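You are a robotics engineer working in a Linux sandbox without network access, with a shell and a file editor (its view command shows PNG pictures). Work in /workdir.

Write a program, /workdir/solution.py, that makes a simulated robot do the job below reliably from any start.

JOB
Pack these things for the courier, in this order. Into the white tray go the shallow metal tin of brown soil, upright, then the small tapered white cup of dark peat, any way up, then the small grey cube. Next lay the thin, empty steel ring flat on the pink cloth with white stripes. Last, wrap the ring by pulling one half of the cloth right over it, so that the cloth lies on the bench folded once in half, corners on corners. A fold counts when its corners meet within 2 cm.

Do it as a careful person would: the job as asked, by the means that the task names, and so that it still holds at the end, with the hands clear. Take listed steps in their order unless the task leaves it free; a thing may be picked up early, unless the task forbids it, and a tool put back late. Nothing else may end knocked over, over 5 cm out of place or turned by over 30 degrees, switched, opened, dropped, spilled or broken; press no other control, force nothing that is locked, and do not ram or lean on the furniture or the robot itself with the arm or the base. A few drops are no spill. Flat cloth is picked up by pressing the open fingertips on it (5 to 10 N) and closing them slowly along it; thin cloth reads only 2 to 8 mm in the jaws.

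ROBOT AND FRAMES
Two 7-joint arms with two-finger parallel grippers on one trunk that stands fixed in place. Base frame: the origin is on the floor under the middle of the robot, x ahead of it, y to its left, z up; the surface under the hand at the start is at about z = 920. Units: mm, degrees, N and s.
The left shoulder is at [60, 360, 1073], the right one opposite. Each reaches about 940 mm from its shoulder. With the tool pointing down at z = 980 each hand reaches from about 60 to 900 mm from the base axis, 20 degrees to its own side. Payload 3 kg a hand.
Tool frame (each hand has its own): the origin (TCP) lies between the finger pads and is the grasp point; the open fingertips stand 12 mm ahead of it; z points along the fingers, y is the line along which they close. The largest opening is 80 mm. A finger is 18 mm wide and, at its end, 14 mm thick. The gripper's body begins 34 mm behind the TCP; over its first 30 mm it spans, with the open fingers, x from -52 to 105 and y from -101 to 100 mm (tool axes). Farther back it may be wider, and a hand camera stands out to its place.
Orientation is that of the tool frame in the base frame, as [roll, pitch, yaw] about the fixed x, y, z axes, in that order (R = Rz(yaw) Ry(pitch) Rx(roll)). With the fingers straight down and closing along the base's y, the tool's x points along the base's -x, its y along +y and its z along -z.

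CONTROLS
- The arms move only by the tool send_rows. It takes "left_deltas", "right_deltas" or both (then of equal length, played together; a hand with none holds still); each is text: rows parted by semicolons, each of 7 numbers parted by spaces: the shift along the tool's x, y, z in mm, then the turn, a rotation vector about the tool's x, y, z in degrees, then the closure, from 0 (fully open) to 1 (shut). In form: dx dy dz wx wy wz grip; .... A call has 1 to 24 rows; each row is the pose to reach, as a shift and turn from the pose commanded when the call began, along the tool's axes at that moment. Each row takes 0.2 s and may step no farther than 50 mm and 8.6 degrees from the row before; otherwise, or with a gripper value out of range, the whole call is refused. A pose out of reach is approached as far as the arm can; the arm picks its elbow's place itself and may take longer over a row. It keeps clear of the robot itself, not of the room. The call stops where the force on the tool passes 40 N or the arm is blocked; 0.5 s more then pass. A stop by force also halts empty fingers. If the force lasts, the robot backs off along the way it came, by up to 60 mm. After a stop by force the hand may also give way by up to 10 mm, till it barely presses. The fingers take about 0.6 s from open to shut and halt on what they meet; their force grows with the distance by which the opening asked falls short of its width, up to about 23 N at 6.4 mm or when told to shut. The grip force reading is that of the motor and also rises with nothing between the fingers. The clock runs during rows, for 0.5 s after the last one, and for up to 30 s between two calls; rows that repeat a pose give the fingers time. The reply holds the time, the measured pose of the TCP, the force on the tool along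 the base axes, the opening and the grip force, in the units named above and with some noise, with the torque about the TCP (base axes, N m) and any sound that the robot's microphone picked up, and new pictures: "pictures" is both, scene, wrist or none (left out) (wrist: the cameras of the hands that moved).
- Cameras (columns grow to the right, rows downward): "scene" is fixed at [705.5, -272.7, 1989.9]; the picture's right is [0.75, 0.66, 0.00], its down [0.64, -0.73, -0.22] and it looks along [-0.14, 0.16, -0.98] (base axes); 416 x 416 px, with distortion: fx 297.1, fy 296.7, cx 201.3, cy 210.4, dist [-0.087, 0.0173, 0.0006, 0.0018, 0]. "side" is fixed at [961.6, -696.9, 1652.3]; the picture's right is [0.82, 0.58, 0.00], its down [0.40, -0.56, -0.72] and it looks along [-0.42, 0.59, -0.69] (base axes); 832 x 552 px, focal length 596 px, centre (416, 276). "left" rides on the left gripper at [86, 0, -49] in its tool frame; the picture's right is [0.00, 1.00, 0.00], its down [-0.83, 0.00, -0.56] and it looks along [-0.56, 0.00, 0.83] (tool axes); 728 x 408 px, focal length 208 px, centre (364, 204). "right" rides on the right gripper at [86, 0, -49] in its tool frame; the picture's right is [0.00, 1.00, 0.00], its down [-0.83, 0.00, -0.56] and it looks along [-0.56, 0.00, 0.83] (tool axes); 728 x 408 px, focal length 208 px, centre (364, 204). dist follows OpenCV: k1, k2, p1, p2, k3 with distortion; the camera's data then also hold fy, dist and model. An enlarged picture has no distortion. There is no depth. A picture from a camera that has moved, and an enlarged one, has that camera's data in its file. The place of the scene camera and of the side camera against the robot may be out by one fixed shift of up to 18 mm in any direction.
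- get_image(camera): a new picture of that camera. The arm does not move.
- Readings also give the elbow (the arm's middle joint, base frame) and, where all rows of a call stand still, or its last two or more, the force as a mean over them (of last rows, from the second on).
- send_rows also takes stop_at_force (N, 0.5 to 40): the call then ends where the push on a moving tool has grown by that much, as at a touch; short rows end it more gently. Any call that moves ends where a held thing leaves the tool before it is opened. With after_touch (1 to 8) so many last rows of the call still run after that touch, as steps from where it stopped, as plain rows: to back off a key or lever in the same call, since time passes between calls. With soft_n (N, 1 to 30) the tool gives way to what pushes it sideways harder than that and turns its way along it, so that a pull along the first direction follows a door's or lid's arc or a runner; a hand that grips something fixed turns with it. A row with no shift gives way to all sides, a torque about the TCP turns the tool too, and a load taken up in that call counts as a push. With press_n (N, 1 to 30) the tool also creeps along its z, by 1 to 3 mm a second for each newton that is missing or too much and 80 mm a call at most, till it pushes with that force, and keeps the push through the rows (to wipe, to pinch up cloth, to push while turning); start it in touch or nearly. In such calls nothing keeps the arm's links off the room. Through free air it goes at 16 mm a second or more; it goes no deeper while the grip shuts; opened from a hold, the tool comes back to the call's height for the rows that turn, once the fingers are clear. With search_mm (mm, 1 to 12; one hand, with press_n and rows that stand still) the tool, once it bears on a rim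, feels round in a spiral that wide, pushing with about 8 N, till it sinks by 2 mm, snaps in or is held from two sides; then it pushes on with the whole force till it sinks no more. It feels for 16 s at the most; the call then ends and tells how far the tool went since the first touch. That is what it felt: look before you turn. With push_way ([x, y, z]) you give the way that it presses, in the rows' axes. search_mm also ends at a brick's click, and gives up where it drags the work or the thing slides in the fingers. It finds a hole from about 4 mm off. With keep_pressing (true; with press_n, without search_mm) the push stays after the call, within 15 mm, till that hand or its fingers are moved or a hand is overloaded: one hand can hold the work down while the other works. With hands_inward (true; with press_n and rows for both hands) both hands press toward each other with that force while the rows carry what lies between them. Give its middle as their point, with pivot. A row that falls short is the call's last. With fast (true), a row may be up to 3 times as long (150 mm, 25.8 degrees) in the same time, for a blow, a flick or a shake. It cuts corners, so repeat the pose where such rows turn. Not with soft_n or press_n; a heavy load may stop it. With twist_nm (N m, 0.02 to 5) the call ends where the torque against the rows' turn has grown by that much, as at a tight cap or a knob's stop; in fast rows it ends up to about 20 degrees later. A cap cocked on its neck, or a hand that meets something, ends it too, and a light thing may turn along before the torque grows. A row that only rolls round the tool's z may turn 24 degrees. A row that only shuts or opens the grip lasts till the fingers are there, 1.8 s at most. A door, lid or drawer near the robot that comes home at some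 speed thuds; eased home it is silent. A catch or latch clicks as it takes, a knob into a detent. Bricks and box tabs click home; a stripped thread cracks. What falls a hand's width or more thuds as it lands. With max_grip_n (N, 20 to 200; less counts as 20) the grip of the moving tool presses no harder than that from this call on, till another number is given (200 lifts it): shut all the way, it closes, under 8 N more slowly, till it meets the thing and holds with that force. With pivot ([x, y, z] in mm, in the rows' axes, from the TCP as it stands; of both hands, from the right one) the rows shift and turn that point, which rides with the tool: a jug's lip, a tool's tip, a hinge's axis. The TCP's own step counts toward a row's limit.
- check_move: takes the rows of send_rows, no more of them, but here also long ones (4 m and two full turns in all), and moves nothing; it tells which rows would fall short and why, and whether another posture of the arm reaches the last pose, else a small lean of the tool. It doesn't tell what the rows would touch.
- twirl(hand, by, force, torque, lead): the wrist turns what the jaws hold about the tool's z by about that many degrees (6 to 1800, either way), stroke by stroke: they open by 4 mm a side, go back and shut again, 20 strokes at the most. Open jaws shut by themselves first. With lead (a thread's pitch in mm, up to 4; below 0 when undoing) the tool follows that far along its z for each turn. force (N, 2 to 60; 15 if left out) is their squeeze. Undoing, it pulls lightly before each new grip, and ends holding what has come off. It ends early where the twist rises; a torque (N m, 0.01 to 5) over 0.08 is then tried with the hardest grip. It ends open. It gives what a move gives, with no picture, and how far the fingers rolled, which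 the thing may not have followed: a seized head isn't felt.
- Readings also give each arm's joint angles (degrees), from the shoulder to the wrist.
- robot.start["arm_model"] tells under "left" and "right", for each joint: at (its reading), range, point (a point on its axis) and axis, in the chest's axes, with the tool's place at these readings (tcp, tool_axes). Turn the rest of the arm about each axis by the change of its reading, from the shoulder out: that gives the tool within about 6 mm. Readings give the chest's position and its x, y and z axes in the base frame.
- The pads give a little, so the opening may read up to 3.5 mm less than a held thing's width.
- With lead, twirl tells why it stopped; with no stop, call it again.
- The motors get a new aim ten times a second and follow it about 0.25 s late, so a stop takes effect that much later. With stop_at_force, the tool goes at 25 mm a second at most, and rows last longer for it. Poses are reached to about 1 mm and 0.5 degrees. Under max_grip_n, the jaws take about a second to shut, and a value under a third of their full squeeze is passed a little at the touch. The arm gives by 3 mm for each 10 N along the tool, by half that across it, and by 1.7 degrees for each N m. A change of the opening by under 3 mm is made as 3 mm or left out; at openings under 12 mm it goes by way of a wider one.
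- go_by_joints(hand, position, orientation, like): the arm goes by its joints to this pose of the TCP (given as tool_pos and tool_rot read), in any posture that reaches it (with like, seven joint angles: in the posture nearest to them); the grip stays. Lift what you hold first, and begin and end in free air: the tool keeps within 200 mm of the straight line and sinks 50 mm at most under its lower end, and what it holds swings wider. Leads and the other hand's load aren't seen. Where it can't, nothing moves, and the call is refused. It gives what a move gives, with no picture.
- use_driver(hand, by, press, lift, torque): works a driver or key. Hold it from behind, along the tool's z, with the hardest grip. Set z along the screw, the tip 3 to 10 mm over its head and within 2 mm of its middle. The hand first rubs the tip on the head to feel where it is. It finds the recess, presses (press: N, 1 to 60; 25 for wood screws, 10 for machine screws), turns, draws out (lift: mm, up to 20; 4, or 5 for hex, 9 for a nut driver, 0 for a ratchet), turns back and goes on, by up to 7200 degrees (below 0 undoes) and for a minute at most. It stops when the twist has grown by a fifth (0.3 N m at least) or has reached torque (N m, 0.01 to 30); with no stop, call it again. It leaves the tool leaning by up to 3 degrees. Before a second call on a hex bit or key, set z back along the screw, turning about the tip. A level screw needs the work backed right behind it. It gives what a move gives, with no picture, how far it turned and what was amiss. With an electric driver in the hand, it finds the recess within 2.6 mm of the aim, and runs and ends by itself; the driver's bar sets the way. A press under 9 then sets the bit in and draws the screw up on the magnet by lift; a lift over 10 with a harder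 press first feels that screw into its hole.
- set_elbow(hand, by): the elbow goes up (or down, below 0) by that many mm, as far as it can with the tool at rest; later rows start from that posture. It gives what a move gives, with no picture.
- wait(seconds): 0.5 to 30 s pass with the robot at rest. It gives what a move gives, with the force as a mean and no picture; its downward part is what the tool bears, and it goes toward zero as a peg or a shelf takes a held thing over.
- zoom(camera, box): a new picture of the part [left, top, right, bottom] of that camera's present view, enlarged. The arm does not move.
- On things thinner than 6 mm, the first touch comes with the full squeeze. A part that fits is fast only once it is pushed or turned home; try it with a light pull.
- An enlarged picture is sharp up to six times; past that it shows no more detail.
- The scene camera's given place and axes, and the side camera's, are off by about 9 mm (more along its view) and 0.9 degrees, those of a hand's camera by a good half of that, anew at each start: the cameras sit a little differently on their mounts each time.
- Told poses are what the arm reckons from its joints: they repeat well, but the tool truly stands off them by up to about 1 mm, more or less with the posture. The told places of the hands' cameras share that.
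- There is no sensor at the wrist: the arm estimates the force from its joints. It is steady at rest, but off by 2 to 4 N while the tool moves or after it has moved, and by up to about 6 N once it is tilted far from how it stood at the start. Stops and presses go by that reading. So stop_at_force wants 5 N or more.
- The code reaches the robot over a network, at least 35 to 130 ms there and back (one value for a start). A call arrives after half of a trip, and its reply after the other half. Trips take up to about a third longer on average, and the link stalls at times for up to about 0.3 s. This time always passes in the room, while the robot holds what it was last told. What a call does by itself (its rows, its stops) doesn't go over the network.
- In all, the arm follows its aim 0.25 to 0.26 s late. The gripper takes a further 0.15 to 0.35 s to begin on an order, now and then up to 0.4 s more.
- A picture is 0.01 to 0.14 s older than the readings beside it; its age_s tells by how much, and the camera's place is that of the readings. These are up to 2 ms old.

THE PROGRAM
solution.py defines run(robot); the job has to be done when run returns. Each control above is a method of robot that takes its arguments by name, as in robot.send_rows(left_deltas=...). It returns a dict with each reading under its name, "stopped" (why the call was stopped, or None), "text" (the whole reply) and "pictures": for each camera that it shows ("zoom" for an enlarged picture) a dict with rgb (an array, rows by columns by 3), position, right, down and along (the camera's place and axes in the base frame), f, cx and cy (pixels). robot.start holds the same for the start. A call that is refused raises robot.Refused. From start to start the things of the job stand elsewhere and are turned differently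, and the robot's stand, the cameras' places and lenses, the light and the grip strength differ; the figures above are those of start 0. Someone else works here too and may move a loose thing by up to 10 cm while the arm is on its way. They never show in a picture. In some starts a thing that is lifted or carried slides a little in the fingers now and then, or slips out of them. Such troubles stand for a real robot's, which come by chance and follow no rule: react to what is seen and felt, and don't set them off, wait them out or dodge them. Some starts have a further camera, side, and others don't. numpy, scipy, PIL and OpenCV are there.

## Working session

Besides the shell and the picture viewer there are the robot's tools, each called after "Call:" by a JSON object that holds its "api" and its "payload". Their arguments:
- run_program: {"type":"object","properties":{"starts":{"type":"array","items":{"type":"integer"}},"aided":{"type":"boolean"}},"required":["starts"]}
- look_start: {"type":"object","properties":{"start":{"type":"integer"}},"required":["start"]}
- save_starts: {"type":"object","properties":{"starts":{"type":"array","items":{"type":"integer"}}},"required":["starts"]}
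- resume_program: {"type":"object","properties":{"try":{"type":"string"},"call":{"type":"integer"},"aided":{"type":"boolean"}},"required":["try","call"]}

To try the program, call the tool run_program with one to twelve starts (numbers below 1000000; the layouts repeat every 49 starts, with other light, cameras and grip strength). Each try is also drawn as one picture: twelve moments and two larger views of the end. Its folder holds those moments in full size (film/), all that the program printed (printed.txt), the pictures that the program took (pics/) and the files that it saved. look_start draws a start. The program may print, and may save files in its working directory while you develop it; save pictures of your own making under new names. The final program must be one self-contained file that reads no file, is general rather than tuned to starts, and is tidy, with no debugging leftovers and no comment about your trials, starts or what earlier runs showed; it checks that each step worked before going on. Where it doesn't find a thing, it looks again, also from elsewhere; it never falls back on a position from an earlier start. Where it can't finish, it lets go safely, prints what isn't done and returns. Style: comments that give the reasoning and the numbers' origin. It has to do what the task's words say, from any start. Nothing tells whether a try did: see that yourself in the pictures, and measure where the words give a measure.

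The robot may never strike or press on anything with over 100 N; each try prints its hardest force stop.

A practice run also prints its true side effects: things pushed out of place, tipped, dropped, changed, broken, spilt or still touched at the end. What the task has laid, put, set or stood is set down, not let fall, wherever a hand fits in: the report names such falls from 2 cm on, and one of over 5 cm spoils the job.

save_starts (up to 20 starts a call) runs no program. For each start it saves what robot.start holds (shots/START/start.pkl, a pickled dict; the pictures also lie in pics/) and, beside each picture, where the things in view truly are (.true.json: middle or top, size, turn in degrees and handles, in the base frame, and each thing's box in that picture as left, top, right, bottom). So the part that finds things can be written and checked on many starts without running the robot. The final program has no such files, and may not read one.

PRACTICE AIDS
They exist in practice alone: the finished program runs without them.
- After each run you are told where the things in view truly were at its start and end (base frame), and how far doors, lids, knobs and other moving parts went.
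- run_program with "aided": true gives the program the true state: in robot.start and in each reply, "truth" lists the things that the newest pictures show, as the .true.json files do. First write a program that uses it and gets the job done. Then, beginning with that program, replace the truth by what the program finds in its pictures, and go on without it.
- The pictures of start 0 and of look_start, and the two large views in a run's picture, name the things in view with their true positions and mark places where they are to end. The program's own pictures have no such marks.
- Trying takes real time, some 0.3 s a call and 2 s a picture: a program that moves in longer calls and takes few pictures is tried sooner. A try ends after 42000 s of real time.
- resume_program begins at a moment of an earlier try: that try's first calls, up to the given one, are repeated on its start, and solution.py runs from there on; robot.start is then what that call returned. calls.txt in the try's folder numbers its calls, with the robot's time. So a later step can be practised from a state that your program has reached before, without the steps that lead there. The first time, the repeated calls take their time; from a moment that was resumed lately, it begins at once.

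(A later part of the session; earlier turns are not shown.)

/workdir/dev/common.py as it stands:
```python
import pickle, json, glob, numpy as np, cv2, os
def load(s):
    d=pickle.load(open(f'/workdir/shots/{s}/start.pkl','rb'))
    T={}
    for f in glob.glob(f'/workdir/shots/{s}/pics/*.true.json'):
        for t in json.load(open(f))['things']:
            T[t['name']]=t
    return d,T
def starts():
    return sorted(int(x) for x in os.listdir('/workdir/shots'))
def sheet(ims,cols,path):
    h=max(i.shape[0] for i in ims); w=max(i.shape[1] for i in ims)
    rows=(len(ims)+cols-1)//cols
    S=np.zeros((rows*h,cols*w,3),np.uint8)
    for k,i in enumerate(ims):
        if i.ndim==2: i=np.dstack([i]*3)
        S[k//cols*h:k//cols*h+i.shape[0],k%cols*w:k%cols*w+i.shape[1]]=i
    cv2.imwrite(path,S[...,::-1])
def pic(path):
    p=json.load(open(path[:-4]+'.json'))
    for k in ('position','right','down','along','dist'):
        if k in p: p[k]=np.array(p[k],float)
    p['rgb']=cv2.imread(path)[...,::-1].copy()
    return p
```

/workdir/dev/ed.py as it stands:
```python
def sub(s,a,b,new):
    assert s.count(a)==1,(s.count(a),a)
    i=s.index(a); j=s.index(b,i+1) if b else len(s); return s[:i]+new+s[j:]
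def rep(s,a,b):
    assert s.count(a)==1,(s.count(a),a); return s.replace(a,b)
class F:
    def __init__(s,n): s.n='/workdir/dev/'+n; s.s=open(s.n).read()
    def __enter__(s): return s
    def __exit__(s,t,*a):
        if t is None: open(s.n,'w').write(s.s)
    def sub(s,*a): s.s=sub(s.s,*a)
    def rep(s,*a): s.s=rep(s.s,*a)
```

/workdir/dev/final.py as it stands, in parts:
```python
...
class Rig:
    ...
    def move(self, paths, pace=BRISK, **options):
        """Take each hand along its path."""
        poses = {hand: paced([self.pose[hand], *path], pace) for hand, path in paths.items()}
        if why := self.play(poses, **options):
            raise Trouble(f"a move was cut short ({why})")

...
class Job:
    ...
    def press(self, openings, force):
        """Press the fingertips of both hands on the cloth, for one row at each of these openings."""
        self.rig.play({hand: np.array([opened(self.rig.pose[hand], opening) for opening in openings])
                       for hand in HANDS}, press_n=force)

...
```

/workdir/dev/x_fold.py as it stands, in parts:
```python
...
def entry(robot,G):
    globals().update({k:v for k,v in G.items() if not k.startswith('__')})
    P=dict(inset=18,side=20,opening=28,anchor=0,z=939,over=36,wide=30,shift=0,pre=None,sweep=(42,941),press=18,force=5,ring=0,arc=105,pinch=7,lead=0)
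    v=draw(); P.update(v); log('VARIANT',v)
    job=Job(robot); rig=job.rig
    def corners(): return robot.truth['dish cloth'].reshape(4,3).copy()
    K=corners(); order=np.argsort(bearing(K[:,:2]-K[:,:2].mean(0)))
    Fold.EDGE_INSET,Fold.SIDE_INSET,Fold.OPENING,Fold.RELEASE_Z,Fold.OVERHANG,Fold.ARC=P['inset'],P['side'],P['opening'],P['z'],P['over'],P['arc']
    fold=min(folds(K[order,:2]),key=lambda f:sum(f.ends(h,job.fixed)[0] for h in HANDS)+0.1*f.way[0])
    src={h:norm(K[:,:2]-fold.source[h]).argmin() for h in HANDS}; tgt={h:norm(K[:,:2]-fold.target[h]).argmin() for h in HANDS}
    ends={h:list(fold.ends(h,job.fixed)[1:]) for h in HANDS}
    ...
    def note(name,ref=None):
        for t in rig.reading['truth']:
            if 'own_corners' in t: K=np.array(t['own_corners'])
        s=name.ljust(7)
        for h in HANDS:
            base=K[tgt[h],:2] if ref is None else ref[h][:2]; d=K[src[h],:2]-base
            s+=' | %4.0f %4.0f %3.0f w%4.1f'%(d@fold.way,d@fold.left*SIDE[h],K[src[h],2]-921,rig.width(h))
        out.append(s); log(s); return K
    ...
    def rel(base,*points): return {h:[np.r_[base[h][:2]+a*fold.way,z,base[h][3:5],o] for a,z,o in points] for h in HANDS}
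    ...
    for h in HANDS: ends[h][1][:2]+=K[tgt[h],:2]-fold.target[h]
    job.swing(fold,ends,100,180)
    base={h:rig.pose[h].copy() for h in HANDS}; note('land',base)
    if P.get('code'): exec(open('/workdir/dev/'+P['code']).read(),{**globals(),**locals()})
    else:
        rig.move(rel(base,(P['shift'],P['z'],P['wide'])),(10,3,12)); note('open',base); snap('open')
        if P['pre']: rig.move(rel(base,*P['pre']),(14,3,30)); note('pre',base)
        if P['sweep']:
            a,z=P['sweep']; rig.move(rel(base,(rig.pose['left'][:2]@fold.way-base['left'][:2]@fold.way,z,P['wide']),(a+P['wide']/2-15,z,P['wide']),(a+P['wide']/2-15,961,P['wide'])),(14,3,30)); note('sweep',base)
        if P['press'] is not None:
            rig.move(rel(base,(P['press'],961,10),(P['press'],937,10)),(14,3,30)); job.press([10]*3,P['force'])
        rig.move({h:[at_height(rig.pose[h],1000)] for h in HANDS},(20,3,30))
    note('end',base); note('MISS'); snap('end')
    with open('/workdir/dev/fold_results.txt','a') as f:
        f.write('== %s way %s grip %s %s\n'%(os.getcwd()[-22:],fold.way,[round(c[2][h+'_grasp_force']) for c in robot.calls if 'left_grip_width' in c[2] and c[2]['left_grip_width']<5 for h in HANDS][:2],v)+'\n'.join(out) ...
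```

Call:
{"api": "run_program", "payload": {"starts": [0,16,1,49,65,50], "aided": true}}

```text
start 0: the program ran to its end; ended at 29 s after 16 calls; force stops 0; side effects: none; picture: runs/014_start0/film.png
truly, at the start (base frame, mm): wet soil tin middle [763.0, 356.0, 934.0], turned -86.0 degrees; sample tray middle [783.0, 69.0, 935.0], turned 133.0 degrees; peat crucible middle [462.0, 81.0, 940.0], turned 16.0 degrees; test mortar cube middle [701.0, 192.0, 945.0], turned 165.0 degrees; specimen ring middle [659.0, -436.0, 930.0], turned -85.0 degrees; dish cloth middle [523.0, -129.0, 921.0], its own corners [[525.0, 93.0, 921.0], [310.0, -119.0, 921.0], [519.0, -340.0, 921.0], [734.0, -127.0, 921.0]], 100% lying open; island right side top [636.0, -141.0, 920.0], turned -135.0 degrees
truly, at the end (base frame, mm): wet soil tin middle [763.0, 356.0, 934.0], turned -86.0 degrees; sample tray middle [783.0, 69.0, 935.0], turned 133.0 degrees; peat crucible middle [462.0, 81.0, 940.0], turned 16.0 degrees; test mortar cube middle [701.0, 192.0, 945.0], turned 165.0 degrees; specimen ring middle [659.0, -436.0, 930.0], turned -85.0 degrees; dish cloth middle [474.0, -180.0, 923.0], its own corners [[311.0, -121.0, 930.0], [320.0, -112.0, 921.0], [528.0, -333.0, 921.0], [525.0, -330.0, 933.0]], 51% lying open; island right side top [636.0, -141.0, 920.0], turned -135.0 degrees; rubber stamp middle [820.0, -424.0, 959.0], turned -45.0 degrees; index card middle [891.0, -552.0, 921.0], turned -45.0 degrees
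ok

start 16: the program ran to its end; ended at 33 s after 16 calls; force stops 0; side effects: none; picture: runs/014_start16/film.png
truly, at the start (base frame, mm): wet soil tin middle [704.0, 205.0, 934.0], turned 40.0 degrees; sample tray middle [715.0, 12.0, 935.0], turned -47.0 degrees; peat crucible middle [579.0, 120.0, 940.0], turned 12.0 degrees; test mortar cube middle [705.0, 374.0, 945.0], turned -64.0 degrees; specimen ring middle [677.0, -226.0, 930.0], turned -21.0 degrees; dish cloth middle [452.0, -129.0, 921.0], its own corners [[455.0, 94.0, 921.0], [239.0, -119.0, 921.0], [448.0, -339.0, 921.0], [664.0, -127.0, 921.0]], 100% lying open; island right side top [566.0, -141.0, 920.0], turned -135.0 degrees; rubber stamp middle [750.0, -424.0, 959.0], turned -45.0 degrees
truly, at the end (base frame, mm): wet soil tin middle [704.0, 205.0, 934.0], turned 40.0 degrees; sample tray middle [715.0, 12.0, 935.0], turned -47.0 degrees; peat crucible middle [579.0, 120.0, 940.0], turned 12.0 degrees; test mortar cube middle [705.0, 374.0, 945.0], turned -64.0 degrees; specimen ring middle [677.0, -226.0, 930.0], turned -21.0 degrees; dish cloth middle [401.0, -180.0, 923.0], its own corners [[235.0, -125.0, 935.0], [249.0, -110.0, 921.0], [459.0, -330.0, 921.0], [444.0, -337.0, 932.0]], 54% lying open; island right side top [566.0, -141.0, 920.0], turned -135.0 degrees; rubber stamp middle [750.0, -424.0, 959.0], turned -45.0 degrees; index card middle [820.0, -551.0, 921.0], turned -45.0 degrees
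ok

start 1: the program ran to its end; ended at 27 s after 16 calls; force stops 0; side effects: none; picture: runs/014_start1/film.png
truly, at the start (base frame, mm): wet soil tin middle [386.0, 203.0, 934.0], turned 9.0 degrees; sample tray middle [569.0, 159.0, 935.0], turned 4.0 degrees; peat crucible middle [416.0, 130.0, 940.0], turned 168.0 degrees; test mortar cube middle [422.0, 290.0, 945.0], turned -90.0 degrees; specimen ring middle [817.0, 20.0, 930.0], turned -51.0 degrees; dish cloth middle [511.0, -121.0, 921.0], its own corners [[355.0, 37.0, 921.0], [353.0, -265.0, 921.0], [657.0, -274.0, 921.0], [659.0, 29.0, 921.0]], 100% lying open; island right side top [600.0, -50.0, 920.0], turned -90.0 degrees; rubber stamp middle [930.0, -120.0, 959.0], turned 0.0 degrees; rubber bung middle [725.0, 240.0, 934.0], turned -90.0 degrees
truly, at the end (base frame, mm): wet soil tin middle [386.0, 203.0, 934.0], turned 9.0 degrees; sample tray middle [569.0, 159.0, 935.0], turned 4.0 degrees; peat crucible middle [416.0, 130.0, 940.0], turned 168.0 degrees; test mortar cube middle [422.0, 290.0, 945.0], turned -90.0 degrees; specimen ring middle [817.0, 20.0, 930.0], turned -51.0 degrees; dish cloth middle [437.0, -122.0, 922.0], its own corners [[370.0, 36.0, 921.0], [363.0, -264.0, 921.0], [357.0, -263.0, 931.0], [382.0, 24.0, 933.0]], 53% lying open; island right side top [600.0, -50.0, 920.0], turned -90.0 degrees; rubber bung middle [725.0, 240.0, 934.0], turned -90.0 degrees; core cabinet left drawer middle [532.0, -130.0, 613.0], slid to 0.0 (shut 0.0, open 360.0)
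truly, parts that move: core cabinet left drawer slides from 0 (shut) to 360 (open) mm: 0 at the start, 0 to 0 on the way, 0 at the end
ok

start 49: the program ran to its end; ended at 29 s after 16 calls; force stops 0; side effects: none; picture: runs/014_start49/film.png
truly, at the start (base frame, mm): wet soil tin middle [763.0, 356.0, 934.0], turned -86.0 degrees; sample tray middle [783.0, 69.0, 935.0], turned 133.0 degrees; peat crucible middle [462.0, 81.0, 940.0], turned 17.0 degrees; test mortar cube middle [701.0, 192.0, 945.0], turned 165.0 degrees; specimen ring middle [659.0, -435.0, 930.0], turned -85.0 degrees; dish cloth middle [523.0, -129.0, 921.0], its own corners [[525.0, 94.0, 921.0], [310.0, -119.0, 921.0], [519.0, -339.0, 921.0], [734.0, -127.0, 921.0]], 100% lying open; island right side top [636.0, -141.0, 920.0], turned -135.0 degrees
truly, at the end (base frame, mm): wet soil tin middle [763.0, 356.0, 934.0], turned -86.0 degrees; sample tray middle [783.0, 69.0, 935.0], turned 133.0 degrees; peat crucible middle [462.0, 81.0, 940.0], turned 17.0 degrees; test mortar cube middle [701.0, 192.0, 945.0], turned 165.0 degrees; specimen ring middle [659.0, -435.0, 930.0], turned -85.0 degrees; dish cloth middle [471.0, -180.0, 923.0], its own corners [[305.0, -125.0, 934.0], [320.0, -110.0, 921.0], [529.0, -331.0, 921.0], [513.0, -340.0, 926.0]], 54% lying open; island right side top [636.0, -141.0, 920.0], turned -135.0 degrees; rubber stamp middle [820.0, -424.0, 959.0], turned -45.0 degrees; index card middle [891.0, -551.0, 921.0], turned -45.0 degrees
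truly, parts that move: core cabinet left drawer slides from 0 (shut) to 360 (open) mm: 0 at the start, 0 to 0 on the way, 0 at the end; core cabinet right drawer slides from 0 (shut) to 360 (open) mm: 0 at the start, 0 to 0 on the way, 0 at the end
ok

start 65: the program ran to its end; ended at 28 s after 16 calls; force stops 0; side effects: none; picture: runs/014_start65/film.png
truly, at the start (base frame, mm): wet soil tin middle [704.0, 205.0, 934.0], turned 40.0 degrees; sample tray middle [715.0, 12.0, 935.0], turned -47.0 degrees; peat crucible middle [579.0, 120.0, 940.0], turned 12.0 degrees; test mortar cube middle [705.0, 374.0, 945.0], turned -64.0 degrees; specimen ring middle [677.0, -226.0, 930.0], turned -21.0 degrees; dish cloth middle [452.0, -129.0, 921.0], its own corners [[455.0, 94.0, 921.0], [239.0, -119.0, 921.0], [448.0, -339.0, 921.0], [664.0, -127.0, 921.0]], 100% lying open; island right side top [566.0, -141.0, 920.0], turned -135.0 degrees; rubber stamp middle [750.0, -424.0, 959.0], turned -45.0 degrees
truly, at the end (base frame, mm): wet soil tin middle [704.0, 205.0, 934.0], turned 40.0 degrees; sample tray middle [715.0, 12.0, 935.0], turned -47.0 degrees; peat crucible middle [579.0, 120.0, 940.0], turned 12.0 degrees; test mortar cube middle [705.0, 374.0, 945.0], turned -64.0 degrees; specimen ring middle [677.0, -226.0, 930.0], turned -21.0 degrees; dish cloth middle [402.0, -179.0, 923.0], its own corners [[239.0, -122.0, 930.0], [249.0, -113.0, 921.0], [460.0, -331.0, 921.0], [454.0, -330.0, 931.0]], 52% lying open; island right side top [566.0, -141.0, 920.0], turned -135.0 degrees; rubber stamp middle [750.0, -424.0, 959.0], turned -45.0 degrees; index card middle [820.0, -551.0, 921.0], turned -45.0 degrees
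ok

start 50: the program ran to its end; ended at 31 s after 16 calls; force stops 0; side effects: none; picture: runs/014_start50/film.png
truly, at the start (base frame, mm): wet soil tin middle [386.0, 203.0, 934.0], turned 9.0 degrees; sample tray middle [569.0, 159.0, 935.0], turned 4.0 degrees; peat crucible middle [416.0, 130.0, 940.0], turned 168.0 degrees; test mortar cube middle [422.0, 290.0, 945.0], turned -90.0 degrees; specimen ring middle [817.0, 20.0, 930.0], turned -51.0 degrees; dish cloth middle [511.0, -121.0, 921.0], its own corners [[355.0, 37.0, 921.0], [353.0, -265.0, 921.0], [657.0, -274.0, 921.0], [659.0, 29.0, 921.0]], 100% lying open; island right side top [600.0, -50.0, 920.0], turned -90.0 degrees; rubber bung middle [725.0, 240.0, 934.0], turned -90.0 degrees; rubber stamp middle [930.0, -120.0, 959.0], turned 0.0 degrees; red clay sample bag middle [870.0, 180.0, 929.0]
truly, at the end (base frame, mm): wet soil tin middle [386.0, 203.0, 934.0], turned 9.0 degrees; sample tray middle [569.0, 159.0, 935.0], turned 4.0 degrees; peat crucible middle [416.0, 130.0, 940.0], turned 168.0 degrees; test mortar cube middle [422.0, 290.0, 945.0], turned -90.0 degrees; specimen ring middle [817.0, 20.0, 930.0], turned -51.0 degrees; dish cloth middle [438.0, -120.0, 922.0], its own corners [[368.0, 37.0, 921.0], [369.0, -266.0, 921.0], [358.0, -266.0, 927.0], [373.0, 32.0, 928.0]], 53% lying open; island right side top [600.0, -50.0, 920.0], turned -90.0 degrees; rubber bung middle [725.0, 240.0, 934.0], turned -90.0 degrees; core cabinet left drawer middle [532.0, -130.0, 613.0], slid to 0.0 (shut 0.0, open 360.0)
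truly, parts that move: core cabinet left drawer slides from 0 (shut) to 360 (open) mm: 0 at the start, 0 to 0 on the way, 0 at the end
ok
```

```bash
cd /workdir/dev; cat fold_results.txt
```

```text
== orkdir/runs/014_start1 way [-1.  0.] grip [35, 35] {'inset': 9, 'z': 941, 'over': 30}
pinch   |   -2   19   0 w 2.2 |   -6   17   0 w 2.1
top     |   -1   18 103 w 2.2 |   -6   17 104 w 2.0
land    |   -1   19   7 w 2.2 |   -6   17   7 w 2.0
open    |   -9   18   4 w30.2 |   -4   19  14 w30.0
sweep   |   20   17  16 w30.2 |   27   17  13 w30.0
end     |   21   11  12 w10.2 |   37   14  10 w10.0
MISS    |  -12  -12  12 w10.2 |    6   -1  10 w10.0
== rkdir/runs/014_start49 way [-0.7 -0.7] grip [33, 33] {'z': 947, 'wide': 40}
pinch   |  -10   19   0 w 2.2 |  -12   17   0 w 2.0
top     |   -7   19  99 w 2.2 |  -11   16 101 w 2.0
land    |   -7   20   5 w 2.2 |  -11   17   7 w 2.0
open    |  -11   18   3 w40.2 |  -11   16   3 w40.0
sweep   |   53   17  12 w40.2 |   47   18  17 w40.0
end     |   53   17  13 w10.2 |   56   18   5 w 9.6
MISS    |   21   -0  13 w10.2 |   18   -5   5 w 9.6
== rkdir/runs/014_start65 way [-0.7 -0.7] grip [38, 38] {'inset': 9, 'z': 947, 'wide': 40, 'over': 30}
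pinch   |   -4   19   0 w 2.4 |   -2   18   0 w 2.4
top     |   -4   20 110 w 2.4 |   -1   18 108 w 2.4
land    |   -4   20  12 w 2.4 |   -1   17  13 w 2.4
open    |    3    7  28 w40.5 |    1    5  27 w40.5
sweep   |   39   16  10 w40.5 |   34   18  11 w40.5
end     |   42   16   9 w 9.9 |   37   18  10 w10.2
MISS    |   13    0   9 w 9.9 |    4   -5  10 w10.2
== orkdir/runs/014_start0 way [-0.7 -0.7] grip [20, 23] {'inset': 9, 'z': 947, 'wide': 40, 'over': 30}
pinch   |   -5   19   0 w 2.6 |   -9   15   0 w 2.2
top     |   -5   18 108 w 2.6 |   -6   17 107 w 2.2
land    |   -4   18  13 w 2.6 |   -8   16  13 w 2.2
open    |    2    9  28 w40.0 |    0    8  27 w40.0
sweep   |   38   17  10 w40.0 |   33   20  13 w40.0
end     |   40   17   9 w10.0 |   35   20  12 w 9.6
MISS    |   13   -0   9 w10.0 |    0   -4  12 w 9.6
== rkdir/runs/014_start16 way [-0.7 -0.7] grip [44, 5] {'z': 947, 'wide': 40}
pinch   |  -10   20   0 w 2.2 |  -11   18   0 w 3.3
top     |   -7   20 102 w 1.9 |   -9   18 100 w 1.9
land    |   -7   19   5 w 1.9 |   -9   18   5 w 1.9
open    |  -12   17   3 w40.0 |  -11   18   4 w40.0
sweep   |   54   16  14 w40.0 |   46   18  18 w40.0
end     |   54   16  14 w10.0 |   54   17  11 w 9.6
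MISS    |   20   -1  14 w10.0 |   16   -5  11 w 9.6
== rkdir/runs/014_start50 way [-1.  0.] grip [31, 31] {'inset': 9, 'z': 941, 'over': 30}
pinch   |   -0   17   0 w 2.2 |   -6   18   0 w 2.1
top     |   -1   17 103 w 2.2 |   -5   19 106 w 2.1
land    |   -1   17   8 w 2.2 |   -6   18   8 w 2.1
open    |   -7   17   4 w30.1 |   -7   19  11 w30.1
sweep   |   24   15  15 w30.1 |   28   18  13 w30.1
end     |   30   17   7 w10.2 |   34   18   6 w10.0
MISS    |   -5   -5   7 w10.2 |   11    0   6 w10.0
```

```bash
cd /workdir/dev; mv fold_results.txt fold_results_014.txt; python - <<'E'
from ed import *
with F('x_fold.py') as f:
    f.rep("rig.move(rel(base,(P['press'],961,10),(P['press'],937,10)),(14,3,30)); job.press([10]*3,P['force'])",
          "rig.move(rel(base,(P['press'],965,P['wide']),(P['press'],965,0),(P['press'],937,0)),(14,3,15)); job.press([0]*4,P['force']); note('press',base)")
    f.rep("(a+P['wide']/2-15,961,P['wide'])","(a+P['wide']/2-15,965,P['wide'])")
    f.rep("P=dict(inset=18,side=20,opening=28,anchor=0,z=939,over=36,wide=30,shift=0,pre=None,sweep=(42,941),press=18,force=5","P=dict(inset=9,side=20,opening=28,anchor=0,z=947,over=38,wide=40,shift=0,pre=None,sweep=(42,941),press=22,force=7")
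    f.rep("os.getcwd()[-22:]","os.getcwd().split('/')[-1]")
E
cat > variants.json <<'E'
[{},{"inset":6,"opening":22,"over":30,"press":16},{"anchor":1,"inset":6,"over":30,"press":16},{"side":11},{"inset":3,"opening":28,"over":30,"press":16},{"anchor":1,"inset":10,"opening":36,"over":36}]
E
```

```text
(no output)
```

Call:
{"api": "run_program", "payload": {"starts": [1,50,99,148,197,246], "aided": true}}

```text
start 1: the program ran to its end; ended at 27 s after 16 calls; force stops 0; side effects: none; picture: runs/015_start1/film.png
truly, at the start (base frame, mm): wet soil tin middle [386.0, 203.0, 934.0], turned 9.0 degrees; sample tray middle [569.0, 159.0, 935.0], turned 4.0 degrees; peat crucible middle [416.0, 130.0, 940.0], turned 168.0 degrees; test mortar cube middle [422.0, 290.0, 945.0], turned -90.0 degrees; specimen ring middle [817.0, 20.0, 930.0], turned -51.0 degrees; dish cloth middle [511.0, -121.0, 921.0], its own corners [[355.0, 37.0, 921.0], [353.0, -265.0, 921.0], [657.0, -274.0, 921.0], [659.0, 29.0, 921.0]], 100% lying open; island right side top [600.0, -50.0, 920.0], turned -90.0 degrees; rubber stamp middle [930.0, -120.0, 959.0], turned 0.0 degrees; rubber bung middle [725.0, 240.0, 934.0], turned -90.0 degrees
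truly, at the end (base frame, mm): wet soil tin middle [386.0, 203.0, 934.0], turned 9.0 degrees; sample tray middle [569.0, 159.0, 935.0], turned 4.0 degrees; peat crucible middle [416.0, 130.0, 940.0], turned 168.0 degrees; test mortar cube middle [422.0, 290.0, 945.0], turned -90.0 degrees; specimen ring middle [817.0, 20.0, 930.0], turned -51.0 degrees; dish cloth middle [425.0, -119.0, 922.0], its own corners [[355.0, 37.0, 921.0], [358.0, -266.0, 921.0], [351.0, -267.0, 931.0], [363.0, 29.0, 931.0]], 54% lying open; island right side top [600.0, -50.0, 920.0], turned -90.0 degrees; rubber bung middle [725.0, 240.0, 934.0], turned -90.0 degrees; core cabinet left drawer middle [532.0, -130.0, 613.0], slid to 0.0 (shut 0.0, open 360.0)
truly, parts that move: core cabinet left drawer slides from 0 (shut) to 360 (open) mm: 0 at the start, 0 to 0 on the way, 0 at the end
ok

start 50: the program ran to its end; ended at 24 s after 16 calls; force stops 0; side effects: none; picture: runs/015_start50/film.png
truly, at the start (base frame, mm): wet soil tin middle [386.0, 203.0, 934.0], turned 9.0 degrees; sample tray middle [569.0, 159.0, 935.0], turned 4.0 degrees; peat crucible middle [416.0, 130.0, 940.0], turned 168.0 degrees; test mortar cube middle [422.0, 290.0, 945.0], turned -90.0 degrees; specimen ring middle [817.0, 20.0, 930.0], turned -51.0 degrees; dish cloth middle [511.0, -121.0, 921.0], its own corners [[355.0, 37.0, 921.0], [353.0, -265.0, 921.0], [657.0, -274.0, 921.0], [659.0, 29.0, 921.0]], 100% lying open; island right side top [600.0, -50.0, 920.0], turned -90.0 degrees; rubber bung middle [725.0, 240.0, 934.0], turned -90.0 degrees; rubber stamp middle [930.0, -120.0, 959.0], turned 0.0 degrees; red clay sample bag middle [870.0, 180.0, 929.0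]
truly, at the end (base frame, mm): wet soil tin middle [386.0, 203.0, 934.0], turned 9.0 degrees; sample tray middle [569.0, 159.0, 935.0], turned 4.0 degrees; peat crucible middle [416.0, 130.0, 940.0], turned 168.0 degrees; test mortar cube middle [422.0, 290.0, 945.0], turned -90.0 degrees; specimen ring middle [817.0, 20.0, 930.0], turned -51.0 degrees; dish cloth middle [423.0, -120.0, 922.0], its own corners [[354.0, 36.0, 921.0], [355.0, -267.0, 921.0], [347.0, -266.0, 929.0], [365.0, 23.0, 932.0]], 54% lying open; island right side top [600.0, -50.0, 920.0], turned -90.0 degrees; rubber bung middle [725.0, 240.0, 934.0], turned -90.0 degrees; core cabinet left drawer middle [532.0, -130.0, 613.0], slid to 0.0 (shut 0.0, open 360.0)
truly, parts that move: core cabinet left drawer slides from 0 (shut) to 360 (open) mm: 0 at the start, 0 to 0 on the way, 0 at the end
ok

start 99: the program ran to its end; ended at 33 s after 16 calls; force stops 0; side effects: none; picture: runs/015_start99/film.png
truly, at the start (base frame, mm): wet soil tin middle [386.0, 203.0, 934.0], turned 9.0 degrees; sample tray middle [569.0, 159.0, 935.0], turned 4.0 degrees; peat crucible middle [416.0, 130.0, 940.0], turned 168.0 degrees; test mortar cube middle [422.0, 290.0, 945.0], turned -90.0 degrees; specimen ring middle [817.0, 20.0, 930.0], turned -51.0 degrees; dish cloth middle [511.0, -121.0, 921.0], its own corners [[355.0, 37.0, 921.0], [353.0, -265.0, 921.0], [657.0, -274.0, 921.0], [659.0, 29.0, 921.0]], 100% lying open; island right side top [600.0, -50.0, 920.0], turned -90.0 degrees; rubber bung middle [725.0, 240.0, 934.0], turned -90.0 degrees
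truly, at the end (base frame, mm): wet soil tin middle [386.0, 203.0, 934.0], turned 9.0 degrees; sample tray middle [569.0, 159.0, 935.0], turned 4.0 degrees; peat crucible middle [416.0, 130.0, 940.0], turned 168.0 degrees; test mortar cube middle [422.0, 290.0, 945.0], turned -90.0 degrees; specimen ring middle [817.0, 20.0, 930.0], turned -51.0 degrees; dish cloth middle [436.0, -118.0, 922.0], its own corners [[361.0, 37.0, 921.0], [366.0, -265.0, 921.0], [374.0, -264.0, 930.0], [373.0, 30.0, 932.0]], 53% lying open; island right side top [600.0, -50.0, 920.0], turned -90.0 degrees; rubber bung middle [725.0, 240.0, 934.0], turned -90.0 degrees; core cabinet left drawer middle [532.0, -130.0, 613.0], slid to 0.0 (shut 0.0, open 360.0)
truly, parts that move: core cabinet left drawer slides from 0 (shut) to 360 (open) mm: 0 at the start, 0 to 0 on the way, 0 at the end
ok

start 148: the program ran to its end; ended at 32 s after 16 calls; force stops 0; side effects: none; picture: runs/015_start148/film.png
truly, at the start (base frame, mm): wet soil tin middle [386.0, 203.0, 934.0], turned 9.0 degrees; sample tray middle [569.0, 159.0, 935.0], turned 4.0 degrees; peat crucible middle [416.0, 130.0, 940.0], turned 168.0 degrees; test mortar cube middle [422.0, 290.0, 945.0], turned -90.0 degrees; specimen ring middle [817.0, 20.0, 930.0], turned -51.0 degrees; dish cloth middle [511.0, -121.0, 921.0], its own corners [[355.0, 37.0, 921.0], [353.0, -265.0, 921.0], [657.0, -274.0, 921.0], [659.0, 29.0, 921.0]], 100% lying open; island right side top [600.0, -50.0, 920.0], turned -90.0 degrees; rubber bung middle [725.0, 240.0, 934.0], turned -90.0 degrees; red clay sample bag middle [870.0, 180.0, 929.0]
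truly, at the end (base frame, mm): wet soil tin middle [386.0, 203.0, 934.0], turned 9.0 degrees; sample tray middle [569.0, 159.0, 935.0], turned 4.0 degrees; peat crucible middle [416.0, 130.0, 940.0], turned 168.0 degrees; test mortar cube middle [422.0, 290.0, 945.0], turned -90.0 degrees; specimen ring middle [817.0, 20.0, 930.0], turned -51.0 degrees; dish cloth middle [442.0, -97.0, 924.0], its own corners [[324.0, 33.0, 921.0], [383.0, -264.0, 921.0], [573.0, -135.0, 921.0], [325.0, 15.0, 934.0]], 54% lying open; island right side top [600.0, -50.0, 920.0], turned -90.0 degrees; core cabinet left drawer middle [532.0, -130.0, 613.0], slid to 0.0 (shut 0.0, open 360.0); rubber bung middle [725.0, 240.0, 934.0], turned -90.0 degrees
truly, parts that move: core cabinet left drawer slides from 0 (shut) to 360 (open) mm: 0 at the start, 0 to 0 on the way, 0 at the end; core cabinet right drawer slides from 0 (shut) to 360 (open) mm: 0 at the start, 0 to 0 on the way, 0 at the end
ok

start 197: the program ran to its end; ended at 33 s after 16 calls; force stops 0; side effects: none; picture: runs/015_start197/film.png
truly, at the start (base frame, mm): wet soil tin middle [386.0, 203.0, 934.0], turned 9.0 degrees; sample tray middle [569.0, 159.0, 935.0], turned 4.0 degrees; peat crucible middle [416.0, 130.0, 940.0], turned 168.0 degrees; test mortar cube middle [422.0, 290.0, 945.0], turned -90.0 degrees; specimen ring middle [817.0, 20.0, 930.0], turned -51.0 degrees; dish cloth middle [511.0, -121.0, 921.0], its own corners [[355.0, 37.0, 921.0], [353.0, -265.0, 921.0], [657.0, -274.0, 921.0], [659.0, 29.0, 921.0]], 100% lying open; island right side top [600.0, -50.0, 920.0], turned -90.0 degrees; rubber bung middle [725.0, 240.0, 934.0], turned -90.0 degrees
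truly, at the end (base frame, mm): wet soil tin middle [386.0, 203.0, 934.0], turned 9.0 degrees; sample tray middle [569.0, 159.0, 935.0], turned 4.0 degrees; peat crucible middle [416.0, 130.0, 940.0], turned 168.0 degrees; test mortar cube middle [422.0, 290.0, 945.0], turned -90.0 degrees; specimen ring middle [817.0, 20.0, 930.0], turned -51.0 degrees; dish cloth middle [439.0, -122.0, 922.0], its own corners [[368.0, 35.0, 921.0], [363.0, -267.0, 921.0], [372.0, -267.0, 930.0], [385.0, 12.0, 932.0]], 53% lying open; island right side top [600.0, -50.0, 920.0], turned -90.0 degrees; rubber bung middle [725.0, 240.0, 934.0], turned -90.0 degrees; core cabinet left drawer middle [532.0, -130.0, 613.0], slid to 0.0 (shut 0.0, open 360.0)
truly, parts that move: core cabinet left drawer slides from 0 (shut) to 360 (open) mm: 0 at the start, 0 to 0 on the way, 0 at the end; core cabinet right drawer slides from 0 (shut) to 360 (open) mm: 0 at the start, 0 to 0 on the way, 0 at the end
ok

start 246: the program ran to its end; ended at 26 s after 16 calls; force stops 0; side effects: none; picture: runs/015_start246/film.png
truly, at the start (base frame, mm): wet soil tin middle [386.0, 203.0, 934.0], turned 10.0 degrees; sample tray middle [569.0, 159.0, 935.0], turned 4.0 degrees; peat crucible middle [416.0, 130.0, 940.0], turned 168.0 degrees; test mortar cube middle [422.0, 290.0, 945.0], turned -90.0 degrees; specimen ring middle [817.0, 20.0, 930.0], turned -51.0 degrees; dish cloth middle [511.0, -121.0, 921.0], its own corners [[355.0, 38.0, 921.0], [353.0, -265.0, 921.0], [657.0, -273.0, 921.0], [659.0, 29.0, 921.0]], 100% lying open; island right side top [600.0, -50.0, 920.0], turned -90.0 degrees; rubber bung middle [725.0, 240.0, 934.0], turned -90.0 degrees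; rubber stamp middle [930.0, -120.0, 959.0], turned 0.0 degrees
truly, at the end (base frame, mm): wet soil tin middle [386.0, 203.0, 934.0], turned 10.0 degrees; sample tray middle [569.0, 159.0, 935.0], turned 4.0 degrees; peat crucible middle [416.0, 130.0, 940.0], turned 168.0 degrees; test mortar cube middle [422.0, 290.0, 945.0], turned -90.0 degrees; specimen ring middle [817.0, 20.0, 930.0], turned -51.0 degrees; dish cloth middle [455.0, -100.0, 924.0], its own corners [[339.0, 32.0, 921.0], [394.0, -265.0, 921.0], [578.0, -148.0, 921.0], [347.0, 17.0, 931.0]], 53% lying open; island right side top [600.0, -50.0, 920.0], turned -90.0 degrees; core cabinet left drawer middle [532.0, -130.0, 613.0], slid to 0.0 (shut 0.0, open 360.0); rubber bung middle [725.0, 240.0, 934.0], turned -90.0 degrees
truly, parts that move: core cabinet left drawer slides from 0 (shut) to 360 (open) mm: 0 at the start, 0 to 0 on the way, 0 at the end
ok
```

```bash
cd /workdir/dev; cat fold_results.txt; cat > t_snap.py <<'E'
import sys,glob,cv2,numpy as np
from common import sheet
ims=[]
for d in sorted(glob.glob('/workdir/runs/%s_*'%sys.argv[1])):
    for n in sys.argv[2:]:
        im=cv2.imread(d+'/snap_%s.png'%n)
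        im=np.zeros((200,480,3),np.uint8) if im is None else im[...,::-1].copy()
        cv2.putText(im,d.split('/')[-1]+' '+n,(5,15),0,0.5,(0,255,0),1); ims.append(im)
sheet(ims,4 if len(sys.argv)==4 else 3,'/workdir/view/a.png')
E
python t_snap.py 015 open end
```

```text
== 015_start246 way [-1.  0.] grip [0, 0] {'inset': 3, 'opening': 28, 'over': 30, 'press': 16}
pinch   |   -1   15   7 w 4.5 |   -0   17   0 w 3.8
top     |   -0   15 115 w 2.2 | -144  -81   0 w 0.0
land    |   -1   15  18 w 2.2 | -160  -99   0 w 0.0
open    |    5   13  12 w40.2 | -160  -99   0 w40.0
sweep   |   24    8  12 w40.2 | -158 -101   0 w40.0
press   |   23    9   1 w 0.0 | -155 -103   0 w 0.0
end     |   25    9  10 w 0.0 | -155 -103   0 w 0.0
MISS    |   -8  -15  10 w 0.0 | -182 -120   0 w 0.0
== 015_start1 way [-1.  0.] grip [16, 35] {'anchor': 1, 'inset': 6, 'over': 30, 'press': 16}
pinch   |   -3   17   0 w 2.5 |   -5   17   0 w 2.0
top     |   -1   18 108 w 2.5 |   -6   18 106 w 2.0
land    |   -2   18  14 w 2.5 |   -6   17  13 w 2.0
open    |   -8   17   4 w40.5 |   -3   19  16 w40.0
sweep   |   27   18  11 w40.5 |   33   18  10 w40.0
press   |   25   15   1 w 0.0 |   34   17  10 w 0.0
end     |   28   16  10 w 0.0 |   34   18  10 w 0.0
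MISS    |   -8   -8  10 w 0.0 |    7    1  10 w 0.0
== 015_start50 way [-1.  0.] grip [23, 24] {'anchor': 1, 'inset': 10, 'opening': 36, 'over': 36}
pinch   |   -6   16   0 w 7.2 |   -2   19   0 w 2.5
top     |   -5   17 107 w 7.2 |   -2   19 111 w 2.5
land    |   -5   17  11 w 7.2 |   -3   18  13 w 2.5
open    |  -11   17   3 w40.2 |   -4   18  17 w39.6
sweep   |   29   13  17 w40.2 |   34   18  10 w39.6
press   |   26    8   1 w 0.0 |   41   17   9 w 0.0
end     |   28    9  11 w 0.0 |   42   17   8 w 0.0
MISS    |  -11  -13  11 w 0.0 |    8   -1   8 w 0.0
== 015_start148 way [-1.  0.] grip [22, 1] {'inset': 6, 'opening': 22, 'over': 30, 'press': 16}
pinch   |    0   12   8 w 2.2 |   -3   16   3 w 1.1
top     |    0   12 117 w 2.2 | -137  -75   0 w 0.7
land    |    1   12  21 w 2.2 | -172 -103   0 w 0.7
open    |   -2   14  23 w40.1 | -172 -103   0 w39.8
sweep   |   43    4  17 w40.1 | -163 -117   0 w39.8
press   |   49    2   1 w 0.0 | -162 -117   0 w 0.0
end     |   46    3  13 w 0.0 | -162 -117   0 w 0.0
MISS    |   -1  -18  13 w 0.0 | -188 -132   0 w 0.0
== 015_start197 way [-1.  0.] grip [40, 13] {'side': 11}
pinch   |    0    4   7 w 2.1 |   -0    9   0 w 2.4
top     |   -0    4 115 w 2.1 |   -1   10 107 w 2.4
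land    |   -0    4  21 w 2.1 |    0    9  14 w 2.4
open    |   -9    5   4 w39.9 |    9    8  18 w40.5
sweep   |   18   -8  16 w39.9 |   27    8  11 w40.5
press   |   19  -12   1 w 0.0 |   24    2   1 w 0.0
end     |   22  -10  11 w 0.0 |   28    7   9 w 0.0
MISS    |  -17  -23  11 w 0.0 |   -9   -0   9 w 0.0
== 015_start99 way [-1.  0.] grip [43, 42] {}
pinch   |   -3   16   0 w 2.1 |   -4   17   0 w 1.9
top     |   -3   16 107 w 2.1 |   -4   18 109 w 1.9
land    |   -3   16  13 w 2.1 |   -3   17  14 w 1.9
open    |   -6   16   3 w40.2 |   10   17  20 w40.0
sweep   |   34   18  14 w40.2 |   29   17  11 w40.0
press   |   35   16   3 w 0.0 |   22   11   1 w 0.0
end     |   38   16  11 w 0.0 |   27   15   9 w 0.0
MISS    |  -12   -7  11 w 0.0 |   -8   -1   9 w 0.0
```

View /workdir/view/a.png

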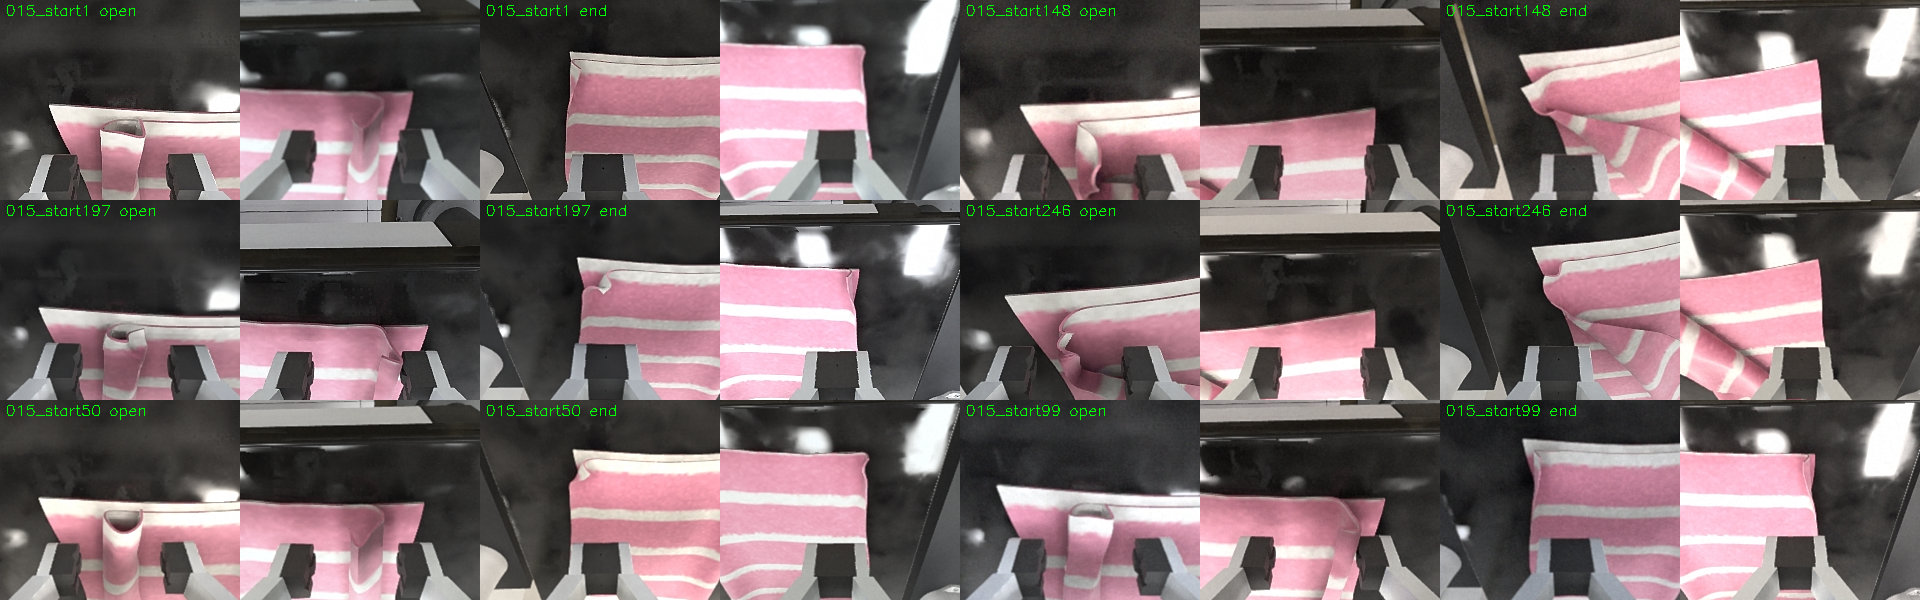

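```bash
cd /workdir/dev; mv fold_results.txt fold_results_015.txt
cat > variants.json <<'E'
[{"inset":18,"over":54,"press":38},{"inset":18,"opening":36,"over":54,"press":38},{"inset":28,"opening":46,"wide":50,"over":70,"sweep":[58,941],"press":52},
{"inset":24,"wide":50,"over":62,"sweep":[50,941],"press":44},{"inset":18,"side":35,"over":54,"press":38},{"inset":18,"side":55,"over":54,"press":38}]
E
```

```text
(no output)
```

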